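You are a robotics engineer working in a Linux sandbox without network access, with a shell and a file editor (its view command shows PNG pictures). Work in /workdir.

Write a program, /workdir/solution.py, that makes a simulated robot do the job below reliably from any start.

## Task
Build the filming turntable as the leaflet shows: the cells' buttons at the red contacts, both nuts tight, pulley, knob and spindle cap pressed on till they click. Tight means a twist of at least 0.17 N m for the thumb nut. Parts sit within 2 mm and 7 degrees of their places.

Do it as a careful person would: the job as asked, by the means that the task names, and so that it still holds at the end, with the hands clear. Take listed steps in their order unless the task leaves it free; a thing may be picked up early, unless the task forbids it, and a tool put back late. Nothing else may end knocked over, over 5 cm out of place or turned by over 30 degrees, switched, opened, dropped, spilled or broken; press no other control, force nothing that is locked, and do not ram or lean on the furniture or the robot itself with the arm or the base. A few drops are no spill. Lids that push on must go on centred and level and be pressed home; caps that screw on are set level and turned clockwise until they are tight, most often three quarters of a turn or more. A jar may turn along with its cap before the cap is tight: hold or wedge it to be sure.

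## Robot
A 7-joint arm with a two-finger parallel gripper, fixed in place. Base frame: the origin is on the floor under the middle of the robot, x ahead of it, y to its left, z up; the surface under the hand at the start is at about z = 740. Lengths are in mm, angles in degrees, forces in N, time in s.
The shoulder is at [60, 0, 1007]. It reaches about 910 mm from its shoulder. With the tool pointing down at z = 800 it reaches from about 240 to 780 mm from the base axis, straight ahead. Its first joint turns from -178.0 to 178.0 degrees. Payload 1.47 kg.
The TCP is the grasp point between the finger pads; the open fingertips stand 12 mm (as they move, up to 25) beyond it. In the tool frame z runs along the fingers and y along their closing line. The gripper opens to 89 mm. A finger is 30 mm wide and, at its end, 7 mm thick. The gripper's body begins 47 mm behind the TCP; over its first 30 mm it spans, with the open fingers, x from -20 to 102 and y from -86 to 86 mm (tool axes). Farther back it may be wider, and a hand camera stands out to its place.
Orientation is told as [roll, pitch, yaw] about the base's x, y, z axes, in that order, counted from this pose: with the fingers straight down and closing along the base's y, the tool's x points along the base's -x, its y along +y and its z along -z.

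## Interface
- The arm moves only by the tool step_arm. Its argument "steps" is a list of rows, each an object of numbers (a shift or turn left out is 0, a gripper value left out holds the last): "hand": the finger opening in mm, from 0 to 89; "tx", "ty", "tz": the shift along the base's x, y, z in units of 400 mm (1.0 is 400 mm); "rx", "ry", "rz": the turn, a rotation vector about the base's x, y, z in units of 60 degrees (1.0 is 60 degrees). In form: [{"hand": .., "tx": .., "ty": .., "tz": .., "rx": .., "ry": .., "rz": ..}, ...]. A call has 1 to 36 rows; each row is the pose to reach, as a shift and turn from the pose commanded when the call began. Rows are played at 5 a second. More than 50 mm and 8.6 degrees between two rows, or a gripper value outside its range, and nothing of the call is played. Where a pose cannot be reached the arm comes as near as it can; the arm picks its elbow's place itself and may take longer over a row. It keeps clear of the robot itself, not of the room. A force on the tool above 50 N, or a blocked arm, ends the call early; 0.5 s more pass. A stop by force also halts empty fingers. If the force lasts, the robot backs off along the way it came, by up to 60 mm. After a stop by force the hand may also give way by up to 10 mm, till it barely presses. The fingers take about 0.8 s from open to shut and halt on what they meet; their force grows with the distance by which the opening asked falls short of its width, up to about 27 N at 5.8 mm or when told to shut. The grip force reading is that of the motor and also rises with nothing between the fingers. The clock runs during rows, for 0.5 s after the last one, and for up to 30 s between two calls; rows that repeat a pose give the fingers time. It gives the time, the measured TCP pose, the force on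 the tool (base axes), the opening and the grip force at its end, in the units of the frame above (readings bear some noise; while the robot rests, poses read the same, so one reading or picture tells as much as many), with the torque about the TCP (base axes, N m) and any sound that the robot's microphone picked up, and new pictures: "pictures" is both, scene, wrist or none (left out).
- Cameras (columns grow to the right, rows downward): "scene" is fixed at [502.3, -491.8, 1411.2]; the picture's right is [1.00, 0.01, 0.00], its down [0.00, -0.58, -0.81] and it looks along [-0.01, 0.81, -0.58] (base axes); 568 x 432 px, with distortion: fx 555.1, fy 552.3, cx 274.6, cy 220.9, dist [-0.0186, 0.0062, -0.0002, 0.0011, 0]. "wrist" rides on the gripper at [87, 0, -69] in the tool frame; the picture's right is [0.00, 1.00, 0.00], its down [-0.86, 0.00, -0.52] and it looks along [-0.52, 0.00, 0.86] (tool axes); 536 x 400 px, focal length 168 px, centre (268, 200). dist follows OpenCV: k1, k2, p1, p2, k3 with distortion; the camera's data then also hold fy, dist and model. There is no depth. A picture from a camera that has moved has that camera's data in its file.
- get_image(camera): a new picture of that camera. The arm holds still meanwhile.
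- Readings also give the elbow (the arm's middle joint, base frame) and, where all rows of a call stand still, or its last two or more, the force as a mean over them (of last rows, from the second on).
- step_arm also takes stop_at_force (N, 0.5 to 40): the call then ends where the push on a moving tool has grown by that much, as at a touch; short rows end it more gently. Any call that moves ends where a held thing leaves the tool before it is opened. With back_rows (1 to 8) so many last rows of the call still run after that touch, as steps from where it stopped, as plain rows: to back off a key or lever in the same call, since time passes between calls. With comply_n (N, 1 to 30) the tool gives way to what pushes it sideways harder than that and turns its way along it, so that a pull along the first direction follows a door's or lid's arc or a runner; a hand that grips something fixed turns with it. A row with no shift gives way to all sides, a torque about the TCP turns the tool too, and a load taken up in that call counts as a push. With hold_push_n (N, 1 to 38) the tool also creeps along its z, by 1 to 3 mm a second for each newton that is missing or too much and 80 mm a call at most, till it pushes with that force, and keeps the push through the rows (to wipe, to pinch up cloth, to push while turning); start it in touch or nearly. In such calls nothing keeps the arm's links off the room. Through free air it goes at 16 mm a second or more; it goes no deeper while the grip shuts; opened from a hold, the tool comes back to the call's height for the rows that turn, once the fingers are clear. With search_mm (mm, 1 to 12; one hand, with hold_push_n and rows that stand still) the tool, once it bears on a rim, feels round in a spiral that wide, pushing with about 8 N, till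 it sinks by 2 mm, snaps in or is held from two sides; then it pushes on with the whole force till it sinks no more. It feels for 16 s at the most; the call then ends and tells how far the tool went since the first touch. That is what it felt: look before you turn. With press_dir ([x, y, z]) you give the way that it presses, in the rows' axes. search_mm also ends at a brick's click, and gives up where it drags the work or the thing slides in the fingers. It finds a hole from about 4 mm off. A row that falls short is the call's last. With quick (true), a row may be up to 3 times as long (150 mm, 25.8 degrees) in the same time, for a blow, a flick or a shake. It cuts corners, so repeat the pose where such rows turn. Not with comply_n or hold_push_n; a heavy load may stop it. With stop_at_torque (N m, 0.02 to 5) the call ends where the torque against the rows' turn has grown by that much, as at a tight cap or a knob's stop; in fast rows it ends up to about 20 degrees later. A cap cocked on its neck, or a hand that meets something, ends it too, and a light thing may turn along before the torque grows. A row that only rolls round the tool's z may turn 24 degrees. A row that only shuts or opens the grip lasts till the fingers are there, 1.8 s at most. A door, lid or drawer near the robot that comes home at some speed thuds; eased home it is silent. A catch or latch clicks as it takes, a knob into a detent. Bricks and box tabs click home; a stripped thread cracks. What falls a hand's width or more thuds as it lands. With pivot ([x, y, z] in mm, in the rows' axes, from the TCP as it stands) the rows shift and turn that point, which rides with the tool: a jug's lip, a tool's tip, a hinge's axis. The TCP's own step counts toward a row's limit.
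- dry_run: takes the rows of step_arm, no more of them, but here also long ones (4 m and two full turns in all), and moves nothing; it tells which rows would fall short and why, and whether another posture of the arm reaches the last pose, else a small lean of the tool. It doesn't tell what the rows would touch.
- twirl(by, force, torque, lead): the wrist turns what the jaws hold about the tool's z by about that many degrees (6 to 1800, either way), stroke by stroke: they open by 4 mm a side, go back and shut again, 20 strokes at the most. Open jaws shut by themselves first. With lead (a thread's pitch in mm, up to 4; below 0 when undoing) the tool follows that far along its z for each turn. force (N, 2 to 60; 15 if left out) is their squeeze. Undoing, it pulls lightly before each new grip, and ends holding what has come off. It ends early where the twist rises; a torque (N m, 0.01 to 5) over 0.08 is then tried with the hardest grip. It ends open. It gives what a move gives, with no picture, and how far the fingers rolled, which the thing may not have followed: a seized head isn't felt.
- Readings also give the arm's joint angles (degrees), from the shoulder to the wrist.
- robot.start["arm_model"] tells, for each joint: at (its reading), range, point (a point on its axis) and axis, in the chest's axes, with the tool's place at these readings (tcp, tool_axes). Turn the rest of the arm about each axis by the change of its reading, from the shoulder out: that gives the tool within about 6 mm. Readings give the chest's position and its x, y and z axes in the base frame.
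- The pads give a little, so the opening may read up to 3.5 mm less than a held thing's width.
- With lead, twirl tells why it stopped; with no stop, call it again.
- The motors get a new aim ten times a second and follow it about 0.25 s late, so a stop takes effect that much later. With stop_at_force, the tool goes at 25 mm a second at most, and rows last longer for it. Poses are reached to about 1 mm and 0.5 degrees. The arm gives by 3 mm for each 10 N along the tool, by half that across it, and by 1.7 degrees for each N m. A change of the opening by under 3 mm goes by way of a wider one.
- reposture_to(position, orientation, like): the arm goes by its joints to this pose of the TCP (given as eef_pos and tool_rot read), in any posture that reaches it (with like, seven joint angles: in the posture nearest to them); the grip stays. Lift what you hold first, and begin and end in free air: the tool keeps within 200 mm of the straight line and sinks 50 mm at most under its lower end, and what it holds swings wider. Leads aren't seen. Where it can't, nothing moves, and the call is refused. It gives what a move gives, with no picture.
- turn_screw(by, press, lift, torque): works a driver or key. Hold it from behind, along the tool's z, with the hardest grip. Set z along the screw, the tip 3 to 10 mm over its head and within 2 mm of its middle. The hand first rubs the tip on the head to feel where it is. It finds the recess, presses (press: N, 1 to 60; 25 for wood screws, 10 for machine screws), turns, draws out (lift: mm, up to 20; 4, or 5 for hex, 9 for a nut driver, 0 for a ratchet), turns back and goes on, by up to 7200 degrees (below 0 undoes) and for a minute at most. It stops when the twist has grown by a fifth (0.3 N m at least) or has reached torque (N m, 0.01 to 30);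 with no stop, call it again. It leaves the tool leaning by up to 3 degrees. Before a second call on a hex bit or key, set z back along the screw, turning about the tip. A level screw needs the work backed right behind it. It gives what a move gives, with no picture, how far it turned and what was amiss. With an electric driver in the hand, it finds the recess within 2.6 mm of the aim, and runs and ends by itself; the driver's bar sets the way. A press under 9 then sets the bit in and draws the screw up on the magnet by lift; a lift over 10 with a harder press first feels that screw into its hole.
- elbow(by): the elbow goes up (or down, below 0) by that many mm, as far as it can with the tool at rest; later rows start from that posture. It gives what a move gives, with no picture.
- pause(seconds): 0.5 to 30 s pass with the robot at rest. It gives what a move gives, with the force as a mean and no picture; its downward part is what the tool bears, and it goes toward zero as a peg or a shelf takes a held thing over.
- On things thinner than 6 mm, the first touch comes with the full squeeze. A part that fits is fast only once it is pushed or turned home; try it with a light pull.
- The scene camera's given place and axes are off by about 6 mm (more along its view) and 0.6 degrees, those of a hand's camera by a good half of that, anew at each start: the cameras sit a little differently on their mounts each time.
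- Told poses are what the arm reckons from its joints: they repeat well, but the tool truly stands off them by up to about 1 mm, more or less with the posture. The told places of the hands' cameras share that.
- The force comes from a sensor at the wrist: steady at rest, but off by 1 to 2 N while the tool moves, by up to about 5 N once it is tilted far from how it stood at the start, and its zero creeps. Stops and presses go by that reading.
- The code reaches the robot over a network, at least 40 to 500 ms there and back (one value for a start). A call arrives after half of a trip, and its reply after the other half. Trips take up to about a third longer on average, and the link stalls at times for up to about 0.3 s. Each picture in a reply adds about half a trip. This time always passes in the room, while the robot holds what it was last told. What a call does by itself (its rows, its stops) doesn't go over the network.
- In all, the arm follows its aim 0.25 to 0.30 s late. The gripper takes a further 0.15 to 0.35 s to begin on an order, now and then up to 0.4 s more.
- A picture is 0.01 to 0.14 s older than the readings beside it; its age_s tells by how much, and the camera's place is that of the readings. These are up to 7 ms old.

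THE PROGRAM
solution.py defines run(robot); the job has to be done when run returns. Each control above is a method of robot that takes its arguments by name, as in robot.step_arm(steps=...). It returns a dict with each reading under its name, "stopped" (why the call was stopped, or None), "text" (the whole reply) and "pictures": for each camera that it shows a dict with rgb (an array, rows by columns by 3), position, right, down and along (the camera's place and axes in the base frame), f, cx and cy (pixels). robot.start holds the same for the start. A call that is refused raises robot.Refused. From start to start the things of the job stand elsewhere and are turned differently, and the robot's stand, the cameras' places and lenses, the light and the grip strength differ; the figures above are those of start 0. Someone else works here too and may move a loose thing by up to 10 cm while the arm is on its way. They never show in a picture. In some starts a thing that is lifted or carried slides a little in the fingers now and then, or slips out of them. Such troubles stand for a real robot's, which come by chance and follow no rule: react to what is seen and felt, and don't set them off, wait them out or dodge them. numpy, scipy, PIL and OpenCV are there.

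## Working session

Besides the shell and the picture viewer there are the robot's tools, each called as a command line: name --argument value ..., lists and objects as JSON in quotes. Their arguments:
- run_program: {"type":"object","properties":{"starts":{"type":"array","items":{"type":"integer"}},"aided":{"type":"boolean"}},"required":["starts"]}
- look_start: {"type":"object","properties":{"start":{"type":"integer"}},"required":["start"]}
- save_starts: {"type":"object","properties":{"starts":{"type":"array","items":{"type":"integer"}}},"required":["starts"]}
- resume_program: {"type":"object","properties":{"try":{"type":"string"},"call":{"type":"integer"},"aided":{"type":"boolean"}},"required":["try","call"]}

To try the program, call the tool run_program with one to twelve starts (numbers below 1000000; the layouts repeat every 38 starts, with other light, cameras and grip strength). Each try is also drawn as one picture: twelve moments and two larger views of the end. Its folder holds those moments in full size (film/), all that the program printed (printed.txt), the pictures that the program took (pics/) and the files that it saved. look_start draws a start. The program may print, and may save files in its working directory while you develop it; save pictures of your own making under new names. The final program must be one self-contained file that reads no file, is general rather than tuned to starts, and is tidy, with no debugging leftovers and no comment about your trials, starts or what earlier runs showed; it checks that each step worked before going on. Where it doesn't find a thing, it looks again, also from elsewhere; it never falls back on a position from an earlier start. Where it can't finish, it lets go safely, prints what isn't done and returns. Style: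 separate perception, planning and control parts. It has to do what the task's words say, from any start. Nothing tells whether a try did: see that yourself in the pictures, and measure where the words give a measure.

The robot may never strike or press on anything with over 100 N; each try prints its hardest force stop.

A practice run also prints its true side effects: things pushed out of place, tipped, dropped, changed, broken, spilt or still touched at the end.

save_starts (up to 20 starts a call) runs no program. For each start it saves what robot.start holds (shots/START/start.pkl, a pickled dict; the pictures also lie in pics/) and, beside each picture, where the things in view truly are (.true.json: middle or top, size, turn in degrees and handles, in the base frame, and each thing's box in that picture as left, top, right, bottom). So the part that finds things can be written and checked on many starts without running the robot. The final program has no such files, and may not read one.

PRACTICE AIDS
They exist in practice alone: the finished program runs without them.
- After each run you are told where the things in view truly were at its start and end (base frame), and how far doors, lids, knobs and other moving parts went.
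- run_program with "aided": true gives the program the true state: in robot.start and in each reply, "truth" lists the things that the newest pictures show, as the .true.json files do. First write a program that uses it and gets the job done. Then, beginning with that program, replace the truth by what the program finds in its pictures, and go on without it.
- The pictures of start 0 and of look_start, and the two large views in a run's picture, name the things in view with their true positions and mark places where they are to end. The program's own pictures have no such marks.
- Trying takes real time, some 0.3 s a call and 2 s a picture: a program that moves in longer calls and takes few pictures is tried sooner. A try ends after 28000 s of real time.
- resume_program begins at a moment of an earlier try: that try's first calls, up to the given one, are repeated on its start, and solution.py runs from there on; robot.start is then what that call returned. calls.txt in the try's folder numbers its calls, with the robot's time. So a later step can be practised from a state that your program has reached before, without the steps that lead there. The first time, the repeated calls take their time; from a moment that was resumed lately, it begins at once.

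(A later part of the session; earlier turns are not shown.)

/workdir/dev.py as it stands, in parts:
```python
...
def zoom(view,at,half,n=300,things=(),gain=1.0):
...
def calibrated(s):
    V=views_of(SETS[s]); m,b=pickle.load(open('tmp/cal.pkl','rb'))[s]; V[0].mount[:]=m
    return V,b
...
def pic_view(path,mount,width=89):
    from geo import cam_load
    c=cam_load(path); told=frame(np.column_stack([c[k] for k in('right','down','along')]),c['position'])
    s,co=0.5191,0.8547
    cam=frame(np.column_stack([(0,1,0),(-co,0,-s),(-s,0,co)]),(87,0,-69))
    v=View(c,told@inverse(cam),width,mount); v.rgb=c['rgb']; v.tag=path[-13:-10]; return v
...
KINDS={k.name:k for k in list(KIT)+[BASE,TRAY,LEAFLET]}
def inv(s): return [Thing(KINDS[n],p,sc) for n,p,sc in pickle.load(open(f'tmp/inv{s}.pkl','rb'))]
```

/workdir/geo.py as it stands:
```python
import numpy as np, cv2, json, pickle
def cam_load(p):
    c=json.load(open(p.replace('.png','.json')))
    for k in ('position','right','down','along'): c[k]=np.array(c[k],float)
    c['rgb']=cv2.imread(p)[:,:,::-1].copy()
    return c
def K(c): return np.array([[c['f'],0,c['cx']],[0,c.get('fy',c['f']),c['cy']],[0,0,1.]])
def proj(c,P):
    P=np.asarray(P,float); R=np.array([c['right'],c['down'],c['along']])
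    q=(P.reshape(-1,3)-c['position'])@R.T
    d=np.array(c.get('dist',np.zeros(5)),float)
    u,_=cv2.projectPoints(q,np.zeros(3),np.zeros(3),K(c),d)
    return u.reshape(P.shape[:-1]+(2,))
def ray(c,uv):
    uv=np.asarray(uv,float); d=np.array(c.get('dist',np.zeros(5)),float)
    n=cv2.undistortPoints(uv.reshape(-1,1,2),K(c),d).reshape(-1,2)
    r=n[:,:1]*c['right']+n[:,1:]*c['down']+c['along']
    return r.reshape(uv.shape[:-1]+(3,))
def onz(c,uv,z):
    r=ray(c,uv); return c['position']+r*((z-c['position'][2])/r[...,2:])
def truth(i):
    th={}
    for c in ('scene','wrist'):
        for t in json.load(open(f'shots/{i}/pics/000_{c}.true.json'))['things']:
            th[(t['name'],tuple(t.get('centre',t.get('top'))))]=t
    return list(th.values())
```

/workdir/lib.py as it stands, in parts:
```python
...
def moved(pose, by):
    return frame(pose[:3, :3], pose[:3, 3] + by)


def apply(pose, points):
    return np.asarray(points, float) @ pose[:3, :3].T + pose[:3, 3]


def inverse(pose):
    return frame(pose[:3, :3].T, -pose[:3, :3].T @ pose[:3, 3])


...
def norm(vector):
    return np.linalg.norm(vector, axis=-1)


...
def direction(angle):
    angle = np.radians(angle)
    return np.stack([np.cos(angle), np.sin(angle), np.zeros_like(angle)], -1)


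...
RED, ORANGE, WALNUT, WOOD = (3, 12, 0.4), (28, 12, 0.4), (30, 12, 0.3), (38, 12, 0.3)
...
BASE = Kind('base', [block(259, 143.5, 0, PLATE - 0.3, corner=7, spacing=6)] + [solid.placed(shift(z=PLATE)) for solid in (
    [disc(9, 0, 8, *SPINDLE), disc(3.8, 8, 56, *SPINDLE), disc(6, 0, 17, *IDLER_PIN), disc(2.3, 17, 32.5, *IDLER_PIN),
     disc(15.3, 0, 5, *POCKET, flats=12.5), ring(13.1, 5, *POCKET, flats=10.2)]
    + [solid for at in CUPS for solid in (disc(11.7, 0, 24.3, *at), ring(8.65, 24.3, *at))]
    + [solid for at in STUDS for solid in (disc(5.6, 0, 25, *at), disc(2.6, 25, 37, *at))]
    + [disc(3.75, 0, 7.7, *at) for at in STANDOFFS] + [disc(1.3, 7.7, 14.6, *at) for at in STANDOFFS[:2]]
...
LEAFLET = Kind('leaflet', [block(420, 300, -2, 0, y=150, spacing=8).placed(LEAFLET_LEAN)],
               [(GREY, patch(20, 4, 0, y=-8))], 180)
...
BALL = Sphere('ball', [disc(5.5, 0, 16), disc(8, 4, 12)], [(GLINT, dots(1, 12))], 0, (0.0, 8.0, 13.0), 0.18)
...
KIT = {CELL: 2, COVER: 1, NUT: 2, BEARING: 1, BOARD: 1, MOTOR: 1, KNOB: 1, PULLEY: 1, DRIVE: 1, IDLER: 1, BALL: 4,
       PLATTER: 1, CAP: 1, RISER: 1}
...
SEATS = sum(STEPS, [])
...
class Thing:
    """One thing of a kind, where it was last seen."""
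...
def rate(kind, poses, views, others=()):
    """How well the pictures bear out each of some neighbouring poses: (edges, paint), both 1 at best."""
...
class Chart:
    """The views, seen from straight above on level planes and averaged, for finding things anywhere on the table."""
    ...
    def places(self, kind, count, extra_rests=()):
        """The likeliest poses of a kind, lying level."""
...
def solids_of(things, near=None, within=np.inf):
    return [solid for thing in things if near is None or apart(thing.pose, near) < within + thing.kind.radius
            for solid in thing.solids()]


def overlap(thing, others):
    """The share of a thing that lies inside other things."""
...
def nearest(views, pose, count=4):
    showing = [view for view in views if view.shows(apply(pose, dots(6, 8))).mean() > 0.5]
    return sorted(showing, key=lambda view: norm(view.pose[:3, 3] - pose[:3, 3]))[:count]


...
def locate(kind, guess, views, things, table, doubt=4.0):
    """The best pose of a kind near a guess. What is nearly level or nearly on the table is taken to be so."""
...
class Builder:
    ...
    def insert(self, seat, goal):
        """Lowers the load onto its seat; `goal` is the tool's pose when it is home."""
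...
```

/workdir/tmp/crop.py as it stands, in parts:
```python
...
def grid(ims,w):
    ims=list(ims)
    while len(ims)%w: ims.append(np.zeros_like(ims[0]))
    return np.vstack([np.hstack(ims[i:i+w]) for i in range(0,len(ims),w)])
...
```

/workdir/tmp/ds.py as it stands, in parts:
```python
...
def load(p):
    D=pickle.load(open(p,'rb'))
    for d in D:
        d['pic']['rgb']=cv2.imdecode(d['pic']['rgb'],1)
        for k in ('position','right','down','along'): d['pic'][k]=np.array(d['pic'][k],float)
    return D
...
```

View /workdir/tmp/o.png

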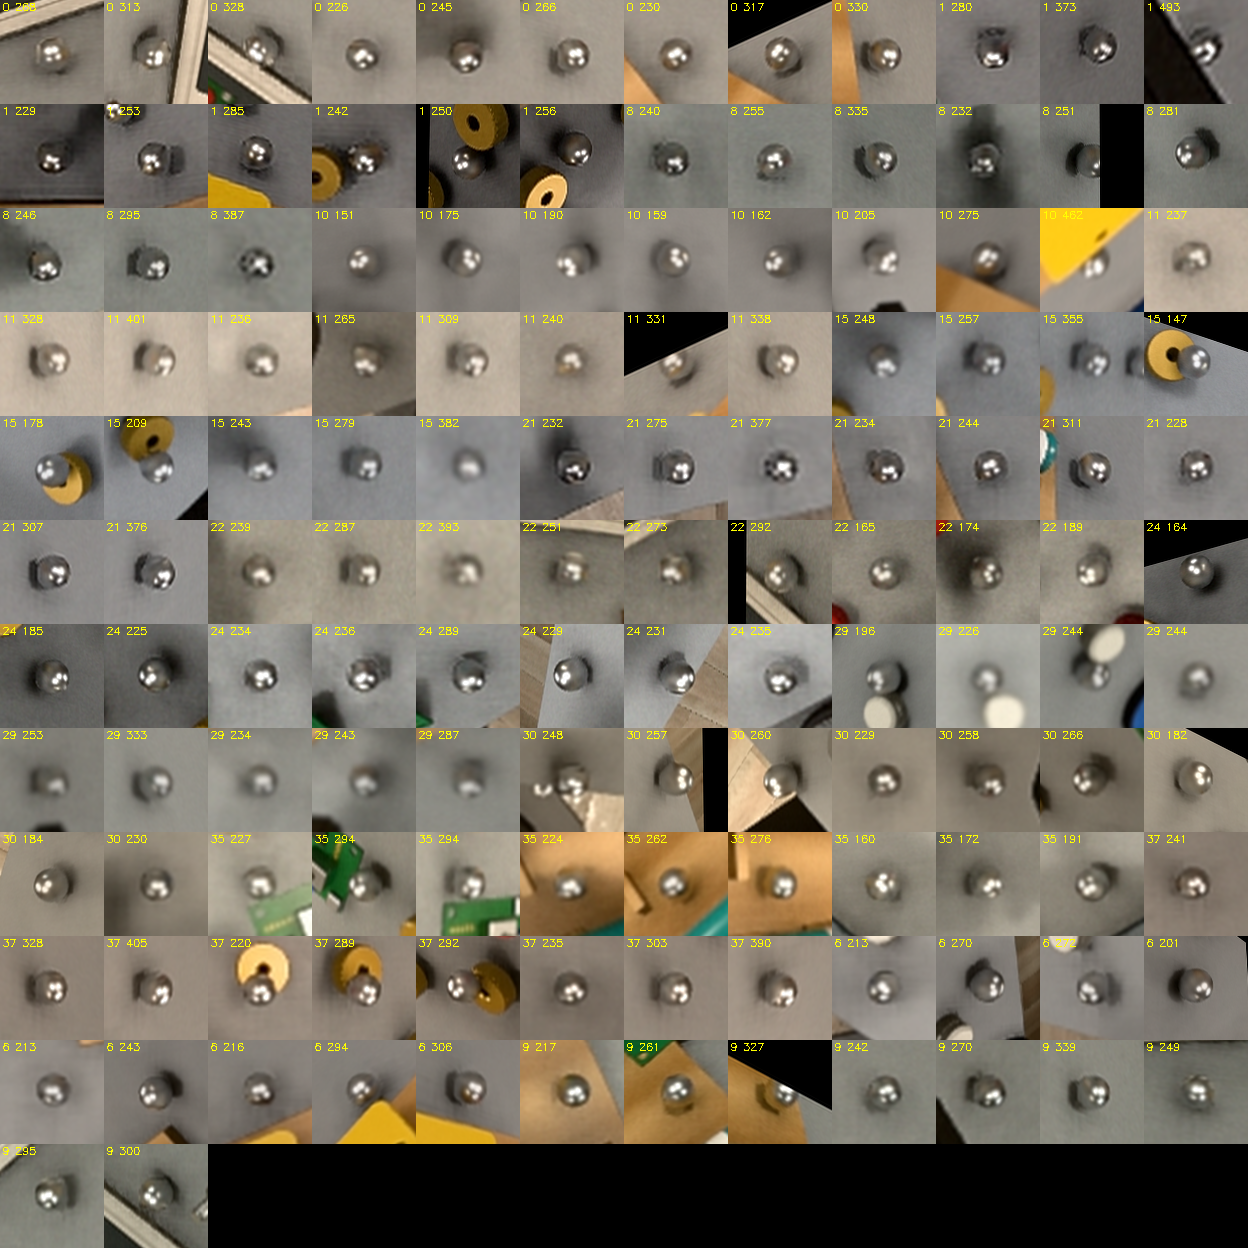

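```bash
cd /workdir && cat > tmp/u3.py <<'E'
import sys; sys.path.insert(0,'.')
import lib
from dev import *
from geo import truth
def old(brightness, chroma): return G0(brightness,chroma)
G0=lib.glints
def mk(sizes,dil,aro=0.12):
  def g(brightness, chroma):
    best = np.zeros_like(brightness)
    for size in sizes:
        soft = cv2.GaussianBlur(brightness, (0, 0), size)
        xx, yy, xy = (cv2.Sobel(soft, cv2.CV_32F, *order, scale=size ** 2 / 4) for order in ((2, 0), (0, 2), (1, 1)))
        r=-(xx + yy) / 2 - np.hypot((xx - yy) / 2, xy)
        k=2*int(round(dil*size))+1
        best = np.maximum(best, cv2.dilate(r,cv2.getStructuringElement(cv2.MORPH_ELLIPSE,(k,k))))
    around, wood = cv2.GaussianBlur(chroma, (0, 0), 4), direction(WOOD[0])[:2]
    return best * np.exp(-(norm(around - np.maximum(around @ wood, 0)[..., None] * wood) / aro) ** 2)
  return g
def tophat(radii):
  def g(b,chroma):
    b=cv2.GaussianBlur(b,(0,0),0.7); best=np.zeros_like(b)
    for r in radii:
        n=int(r*1.3)+1; d=np.hypot(*np.mgrid[-n:n+1,-n:n+1]); 
        inner=cv2.dilate(b,np.uint8(d<=0.5*r)); ring=cv2.dilate(b,np.uint8(np.abs(d-1.15*r)<=0.6))
        best=np.maximum(best,inner-ring)
    around, wood = cv2.GaussianBlur(chroma, (0, 0), 3), direction(WOOD[0])[:2]
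    return 0.4*best * np.exp(-(norm(around - np.maximum(around @ wood, 0)[..., None] * wood) / 0.15) ** 2)
  return g
VAR={'old':old,'d1':mk((1.4,2.2,3.4),1.2),'th':tophat((4,5.5,8,11))}
def sets():
    for s in SETS:
        V,b=calibrated(s); yield s,[v for v in V if v.tag=='survey'],[t for t in inv(s) if t.kind is not BALL],740.0
    run='015_start6'; st=pickle.load(open(f'runs/{run}/state00.pkl','rb'))
    yield 6,[pic_view(f'runs/{run}/pics/{n:03d}_wrist.png',st['mount']) for n in (19,20,21,23,24,25,27,28,29,31)],[Thing(BASE,st['base'])]+[Thing(KINDS[k],p,s) for k,p,s in st['fixtures']+st['loose'] if k!='ball'],st['table']
if __name__=='__main__':
  name=sys.argv[1]; lib.glints=VAR[name]
  for s,V,things,table in sets():
    B=[np.array(t['centre']) for t in truth(s) if t['name']=='steel ball']
    ch=Chart(V,table,things[0].position,600)
    leaf=[inverse(t.pose) for t in things if t.kind is LEAFLET]
    out=[]
    for p in ch.places(BALL,60):
        if any(abs(x)<215 and y>0 for x,y,_ in (apply(l,p[:3,3]) for l in leaf)) or overlap(Thing(BALL,p),things)>=.5 or not nearest(V,p): continue
        t=locate(BALL,p,nearest(V,p),things,table)
        d=min(norm((b-t.position)[:2]) for b in B)
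        out.append(('[%.2f]' if d<5 else '%.2f')%t.score)
        if len(out)>=9: break
    print(s,len(B),' '.join(out),flush=True)
E
export OMP_NUM_THREADS=1 OPENBLAS_NUM_THREADS=1; (python tmp/u3.py old > tmp/old.txt; ) & python tmp/u3.py d1 > tmp/d1.txt; wait; python tmp/u3.py th > tmp/th.txt; for f in old d1 th; do echo $f; cat tmp/$f.txt; done
```

```text
old
0 4 [0.67] [0.55] [0.46] 0.13 -0.09 [0.31] -0.01 0.00 -0.01
1 4 [0.35] [-0.05] 0.17 0.14 -0.20 [0.31] -0.03 [0.12] -0.16
8 4 0.58 [0.44] [0.52] [0.41] 0.22 [0.30] 0.15 -0.10 -0.14
10 4 [0.43] [0.09] [0.34] 0.16 [0.38] -0.03 -0.03 -0.21 -0.02
11 4 [0.57] [0.28] [0.31] [0.26] 0.05 -0.03 -0.08 0.05 -0.18
15 4 [0.46] 0.16 0.16 [0.31] 0.06 0.15 0.08 [0.36] 0.01
21 4 [0.68] [0.58] [0.58] [0.46] -0.05 -0.16 -0.04 -0.17 -0.09
22 4 0.12 0.15 0.14 [0.44] [0.45] [0.24] [0.43] 0.03 -0.05
24 4 [0.61] [0.63] [0.56] [0.55] 0.07 0.06 -0.04 -0.18 -0.07
29 4 [0.44] [0.46] [0.40] 0.07 0.08 [0.28] 0.16 -0.05 0.01
30 4 [0.51] [0.42] -0.09 0.03 [0.22] -0.02 -0.10 0.09 -0.06
35 4 [0.50] [-0.11] [0.45] [0.46] -0.09 -0.19 -0.06 -0.06 -0.16
37 4 [0.58] [0.39] [0.44] [0.41] 0.04 0.02 -0.14 0.01 0.03
6 4 0.13 0.16 [0.33] 0.11 [0.42] [0.41] 0.03 0.03 0.02
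9 4 [0.66] [0.58] [0.36] [0.48] 0.26 0.18 -0.29 -0.30 -0.23
6 4 0.22 0.07 [0.31] 0.12 0.12 [0.43] 0.01 -0.17 0.04
d1
0 4 [0.67] [0.60] [0.47] [0.33] 0.13 0.13 0.03 0.06 -0.01
1 4 0.63 [0.19] [0.48] [0.46] 0.26 0.18 [0.40] 0.18 -0.04
8 4 0.59 [0.60] [0.49] [0.46] [0.47] -0.01 0.10 -0.14 0.09
10 4 [0.11] [0.50] 0.26 [0.40] [0.47] 0.32 0.26 0.39 0.06
11 4 [0.63] [0.40] [0.43] [0.49] 0.08 0.09 0.04 -0.15 0.12
15 4 [0.53] [0.41] [0.39] [0.35] 0.18 0.15 0.04 0.12 0.11
21 4 0.45 [0.70] [0.62] [0.50] [0.59] 0.09 0.05 0.06 0.12
22 4 [0.51] [0.51] [0.50] [0.26] 0.12 0.15 -0.09 0.07 -0.14
24 4 [0.56] [0.65] [0.63] [0.58] 0.09 0.41 -0.10 0.02 0.01
29 4 [0.49] [0.52] [0.48] 0.11 [0.37] 0.11 -0.30 0.09 0.12
30 4 0.48 [0.45] [0.57] [0.38] 0.17 -0.02 0.14 0.06 0.06
35 4 [0.49] [0.52] [0.53] [0.51] 0.04 0.04 -0.13 -0.07 0.04
37 4 [0.59] 0.63 [0.51] [0.47] [0.45] 0.09 0.18 0.05 -0.13
6 4 [0.41] [0.47] [0.48] 0.19 0.19 0.17 [0.29] 0.03 0.15
9 4 0.69 [0.66] 0.42 0.25 [0.50] [0.50] [0.59] [0.39] -0.20
6 4 [0.37] 0.18 [0.50] 0.17 0.04 0.16 0.06 0.11 0.06
th
0 4 [0.67] [0.60] [0.47] [0.34] 0.12 0.14 0.07 0.14 -0.03
1 4 0.63 [0.19] [0.48] [0.46] [0.41] [0.26] -0.05 0.26 -0.22
8 4 0.59 [0.60] [0.49] [0.46] [0.47] -0.23 -0.01 -0.06 -0.03
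10 4 [0.11] 0.26 [0.51] [0.42] [0.48] 0.26 0.25 -0.20 0.12
11 4 [0.63] [0.37] [0.41] [0.42] -0.19 -0.21 -0.28 0.06 -0.05
15 4 [0.53] [0.41] [0.34] [0.28] -0.06 -0.19 -0.21 0.03 0.03
21 4 0.46 [0.70] [0.62] [0.50] [0.59] 0.03 -0.01 0.08 0.07
22 4 [0.52] [0.51] 0.12 [0.51] [0.26] -0.21 0.11 -0.04 -0.01
24 4 [0.56] [0.63] [0.64] [0.58] 0.19 0.03 0.03 0.06 -0.15
29 4 [0.49] [0.53] [0.48] 0.08 [0.34] -0.11 0.02 -0.01 -0.20
30 4 [0.47] [0.58] 0.14 [0.39] 0.14 0.22 -0.24 -0.03 -0.20
35 4 [0.49] [0.52] -0.14 [0.55] -0.06 [0.49] 0.06 -0.07 0.13
37 4 [0.59] 0.63 [0.51] [0.50] [0.40] -0.17 0.06 -0.04 0.06
6 4 [0.50] [0.55] [0.49] [0.41] -0.21 -0.04 -0.04 0.23 0.06
9 4 0.69 [0.66] [0.50] 0.30 [0.59] [0.39] 0.03 -0.18 -0.02
6 4 [0.46] [0.53] -0.14 [0.39] [0.39] -0.18 0.04 -0.01 -0.17
```

```bash
cd /workdir && cat > tmp/u4.py <<'E'
import sys; sys.path.insert(0,'.')
from tmp.u3 import *
lib.glints=VAR['th']; ims=[]
for s,V,things,table in sets():
    if s not in (1,8,10,21,37,9,22,30): continue
    B=[np.array(t['centre']) for t in truth(s) if t['name']=='steel ball']
    ch=Chart(V,table,things[0].position,600)
    leaf=[inverse(t.pose) for t in things if t.kind is LEAFLET]
    print(s,[(k.name,KIT[k]-sum(t.kind is k for t in things)) for k in KIT if k is not BALL and KIT[k]!=sum(t.kind is k for t in things)])
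    n=0
    for p in ch.places(BALL,30):
        if any(abs(x)<215 and y>0 for x,y,_ in (apply(l,p[:3,3]) for l in leaf)) or overlap(Thing(BALL,p),things)>=.5 or not nearest(V,p): continue
        t=locate(BALL,p,nearest(V,p),things,table); n+=1
        d=min(norm((b-t.position)[:2]) for b in B)
        if (d>5 and t.score>.2) or (d<5 and t.score<.27):
            print('  ',t.position,round(d),round(t.score,2))
            for v in nearest(V,p,2):
                im=zoom(v,t.position+Z*8,30,200,[t]); cv2.putText(im,'%d d%d %.2f'%(s,d,t.score),(2,14),0,.5,(0,255,255),1); ims.append(im)
        if n>=6: break
cv2.imwrite('tmp/o.png',grid(ims,6))
E
export OMP_NUM_THREADS=1 OPENBLAS_NUM_THREADS=1; python tmp/u4.py
```

```text
1 []
   [366.53 278.59 740.  ] 210 0.63
   [411.26  73.3  740.  ] 2 0.19
   [417.86 -96.27 740.  ] 2 0.26
8 []
   [310.83 422.41 740.  ] 217 0.59
10 []
   [ 619.82 -563.78  740.  ] 3 0.11
   [ 606.14 -562.69  750.64] 14 0.26
   [ 604.35 -562.12  752.77] 15 0.26
21 []
   [341.59 448.43 740.  ] 221 0.46
22 []
   [603.42 415.46 740.  ] 1 0.26
30 []
   [649.82 419.47 749.7 ] 145 0.22
37 []
   [456.41 375.06 740.  ] 191 0.63
9 []
   [357.69 432.29 740.  ] 268 0.69
   [829.55 241.07 754.95] 59 0.3
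```

View /workdir/tmp/o.png

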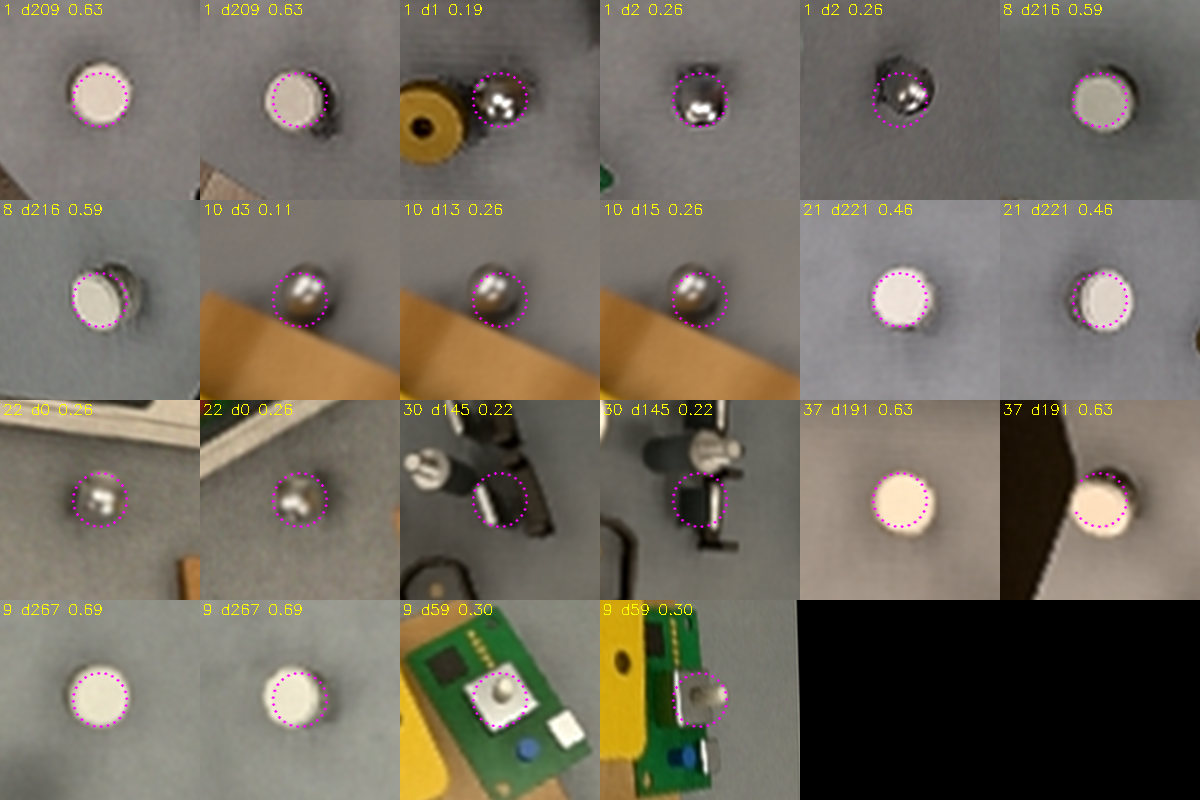

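```bash
cd /workdir && grep -n "== motor" runs/015_start6/log.txt; awk '/== motor/,/== knob/' runs/015_start6/log.txt | cut -c1-230 | tail -24; echo; tail -22 runs/015_start6/log.txt | cut -c1-330; awk '/== thumb nut 471/,/stroke 360/' runs/015_start6/log.txt | cut -c1-200 | tail -14
```

```text
380:== motor 781.4
     797.4 [574.   24.5 773.1] w 24.8 F [0.4 0.  0.3] T [0.02 0.04 0.01] 
  gripped [ 0.87 -0.22  0.06] width 24.8 24.8
     799.0 [574.4  23.8 792.7] w 24.8 F [ 0.3 -0.2 -0.3] T [0.04 0.02 0.01] 
     804.7 [461.8 363.  827.8] w 24.8 F [ 0.3  0.  -0.4] T [0.01 0.04 0.  ] 
     807.7 [379.3 447.9 824.3] w 24.8 F [ 0.7 -0.2 -0.1] T [0.05 0.1  0.01] 
  in hand [-0. -0. -2.] [0. 0. 0.] 0.45
  base [ 0.41 -0.46  0.08] -0.21 [np.float64(0.47), np.float64(0.67), np.float64(0.74)]
     810.9 [379.4 447.5 791.8] w 24.8 F [ 0.2 -0.4 -0.1] T [0.06 0.02 0.02] 
     812.8 [379.3 447.8 789.2] w 24.8 F [ 0.3 -0.5  0.8] T [0.05 0.05 0.  ] stopped in row 7: the force on the tool changed by as much as was aske
  depth [-0.61  0.37  7.57] []
     829.5 [378.9 446.8 784.5] w 24.8 F [ 0.5 -0.3  1.2] T [0.03 0.05 0.04] stopped in row 5: it sank and bears again, or is held from two sides;  the tool went since the first touch: [-0.9, -1.5, -4.2]
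  depth [-0.18 -0.61  2.87] []
     846.7 [378.4 445.9 783.4] w 24.8 F [-9.6  7.7  7.6] T [0.12 0.21 0.05]  the tool went since the first touch: [-0.4, -0.8, -1.1]
     847.8 [379.7 444.9 784.8] w 24.8 F [-6.1  9.6  1.4] T [0.25 0.23 0.1 ] 
  depth [ 1.74 -1.37  3.17] []
     863.1 [376.8 448.3 782. ] w 24.8 F [0.1 0.1 1.3] T [0.01 0.   0.06] stopped in row 5: it sank and bears again, or is held from two sides;  the tool went since the first touch: [-2.7, 3.5, -2.8]
  depth [-2.72 -1.06  0.37] []
     864.5 [376.8 448.3 782. ] w 29.5 F [ 0.2 -0.3  0. ] T [0.03 0.01 0.01] 
     866.5 [377.  448.7 816.9] w 29.5 F [ 0.3 -0.4  0.1] T [0.06 0.02 0.02] 
     870.5 [362.3 352.  829.4] w 88.8 F [ 0.6 -0.3  0.3] T [0.05 0.07 0.02] 
     872.4 [307.8 391.3 829.4] w 88.8 F [ 0.3 -0.2  0.1] T [0.04 0.03 0.01] 
  base [ 0.04  0.28 -0.05] 0.16 [np.float64(0.56), np.float64(0.71)]
  examined [ 3.85 -0.14  2.7 ] -4.9 score 0.53 nominal 0.15
== knob 872.4

!! trouble the arm fell short of a pose
     1349.7 [  4.  219.1 845. ] w 88.5 F [ 0.  -0.3  0.1] T [ 0.05 -0.01  0.  ] 
     1351.2 [ 21.6 223.3 814.4] w 88.5 F [ 0.2 -0.1  0.3] T [0.04 0.02 0.  ] 
     1352.3 [  3.5 218.6 814.4] w 88.5 F [ 0.5 -0.2  0. ] T [ 0.05  0.06 -0.01]  out of reach, approached as far as the arm can: row 1 (row 1: the arm would meet the robot's body; short by 16.0 mm and 0.0 degrees)
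!! trouble the arm fell short of a pose
     1354.8 [  4.  218.7 844.5] w 88.5 F [ 0.1 -0.1  0.1] T [ 0.04 -0.01  0.  ] 
     1356.4 [ 22.1 223.4 814.5] w 88.5 F [ 0.1 -0.4  0. ] T [ 0.07 -0.01  0.  ] 
     1357.5 [  4.1 219.  814.9] w 88.5 F [ 0.2 -0.4 -0.2] T [0.07 0.01 0.01]  out of reach, approached as far as the arm can: row 1 (row 1: the arm would meet the robot's body; short by 16.0 mm and 0.0 degrees)
!! trouble the arm fell short of a pose
     1360.0 [  3.9 218.6 844.6] w 88.5 F [ 0.  -0.2  0.1] T [ 0.04 -0.01 -0.01] 
     1361.6 [ 20.9 223.1 814.1] w 88.5 F [ 0.3 -0.4  0.3] T [0.08 0.02 0.  ] 
     1362.6 [  3.3 218.9 814.4] w 88.5 F [ 0.2 -0.4 -0.1] T [ 0.08  0.02 -0.01]  out of reach, approached as far as the arm can: row 1 (row 1: the arm would meet the robot's body; short by 16.0 mm and 0.0 degrees)
!! trouble the arm fell short of a pose
     1365.1 [  3.1 219.3 844.7] w 88.5 F [ 0.1 -0.3  0.1] T [ 0.07 -0.01 -0.01] 
     1366.7 [ 21.5 223.  814.6] w 88.5 F [ 0.1 -0.1  0.2] T [ 0.03  0.   -0.01] 
     1367.8 [  3.7 218.9 814.8] w 88.5 F [ 0.1 -0.1 -0.2] T [0.04 0.01 0.01]  out of reach, approached as far as the arm can: row 1 (row 1: the arm would meet the robot's body; short by 16.0 mm and 0.0 degrees)
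!! trouble the arm fell short of a pose
     1370.2 [  4.  218.9 844.7] w 88.5 F [ 0.1 -0.4  0. ] T [ 0.07 -0.01  0.  ] 
     1371.9 [ 21.4 222.7 814.4] w 88.5 F [0.  0.1 0.2] T [ 0.01 -0.01  0.  ] 
     1372.9 [  3.2 218.5 814.5] w 88.5 F [ 0.1 -0.1  0. ] T [0.03 0.01 0.  ]  out of reach, approached as far as the arm can: row 1 (row 1: the arm would meet the robot's body; short by 16.0 mm and 0.0 degrees)
!! trouble the arm fell short of a pose
     1375.4 [  3.8 218.6 844.9] w 88.5 F [ 0.   0.  -0.3] T [ 0.02 -0.01 -0.01] 
     494.1 [485.9 388.7 820.6] w 24.5 F [ 0.5 -0.2  0. ] T [0.03 0.06 0.01] 
     496.1 [485.7 388.7 814.4] w 24.5 F [ 0.3 -0.1  0.3] T [-0.01  0.03  0.02] stopped in row 7: the force on the tool changed by as much as was aske
  depth [ 0.1  -0.29  6.3 ] []
     499.1 [485.2 388.2 814. ] w 24.5 F [-2.3  0.3  1.4] T [0.01 0.04 0.03] 
  stroke 90.0 90 0.03
     503.5 [486.2 388.8 813.6] w 24.5 F [0.3 0.  0.4] T [ 0.02  0.03 -0.01] 
     507.4 [485.2 387.7 813.1] w 24.5 F [-3.1 -2.6  1.2] T [0.   0.02 0.04] 
  stroke 180.0 90 0.04
     512.6 [486.3 388.7 813.1] w 24.5 F [0.6 0.2 0.1] T [ 0.04  0.06 -0.01] 
     516.1 [485.2 387.8 812.7] w 24.0 F [-1.6 -1.9  1.3] T [-0.06  0.07  0.02] 
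  stroke 270.0 90 0.02
     521.1 [485.5 388.8 813. ] w 24.5 F [-1.5  0.4  0.5] T [ 0.01  0.04 -0.01] 
     524.5 [485.2 388.3 812.6] w 24.0 F [-2.7  0.2  0.8] T [-0.01  0.1   0.03] 
  stroke 360.0 90 0.03
```

```bash
cd /workdir && cat > tmp/u5.py <<'E'
import sys; sys.path.insert(0,'.')
from dev import *
run='015_start6'
calls=[l.split() for l in open(f'runs/{run}/calls.txt')]
T={int(c[0]):float(c[1]) for c in calls if c and c[0].isdigit()}
S=[pickle.load(open(p,'rb')) for p in sorted(glob.glob(f'runs/{run}/state*.pkl'))]
pics=[int(p[-13:-10]) for p in sorted(glob.glob(f'runs/{run}/pics/*_wrist.png'))]
for k in (0,1,4,6):
    st=S[k]; ns=[n for n in pics if n in T and st['time']<T[n]<=S[k+1]['time']+0.01]
    n=ns[-3]; v=pic_view(f'runs/{run}/pics/{n:03d}_wrist.png',st['mount'],20)
    oth=solids_of([Thing(SEATS[i].kind,st['base']@SEATS[i].pose) for i in st['filled']])
    print(k,n,np.ravel(rate(BASE,st['base'][None],[v],oth)),np.ravel(rate(BASE,moved(st['base'],(10,5,0))[None],[v],oth)))
    if k==1: im=v.rgb[:,:,::-1].copy()
cv2.imwrite('tmp/o.png',cv2.resize(im,None,fx=1.5,fy=1.5))
E
export OMP_NUM_THREADS=1 OPENBLAS_NUM_THREADS=1; python tmp/u5.py
```

```text
0 31 [0.64 0.5 ] [0.13 0.32]
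1 41 [0.6  0.45] [-0.05  0.45]
4 172 [0. 0.] [0. 0.]Traceback (most recent call last):
  File "/workdir/tmp/u5.py", line 10, in <module>
    n=ns[-3]; v=pic_view(f'runs/{run}/pics/{n:03d}_wrist.png',st['mount'],20)
      ~~^^^^
IndexError: list index out of range
```

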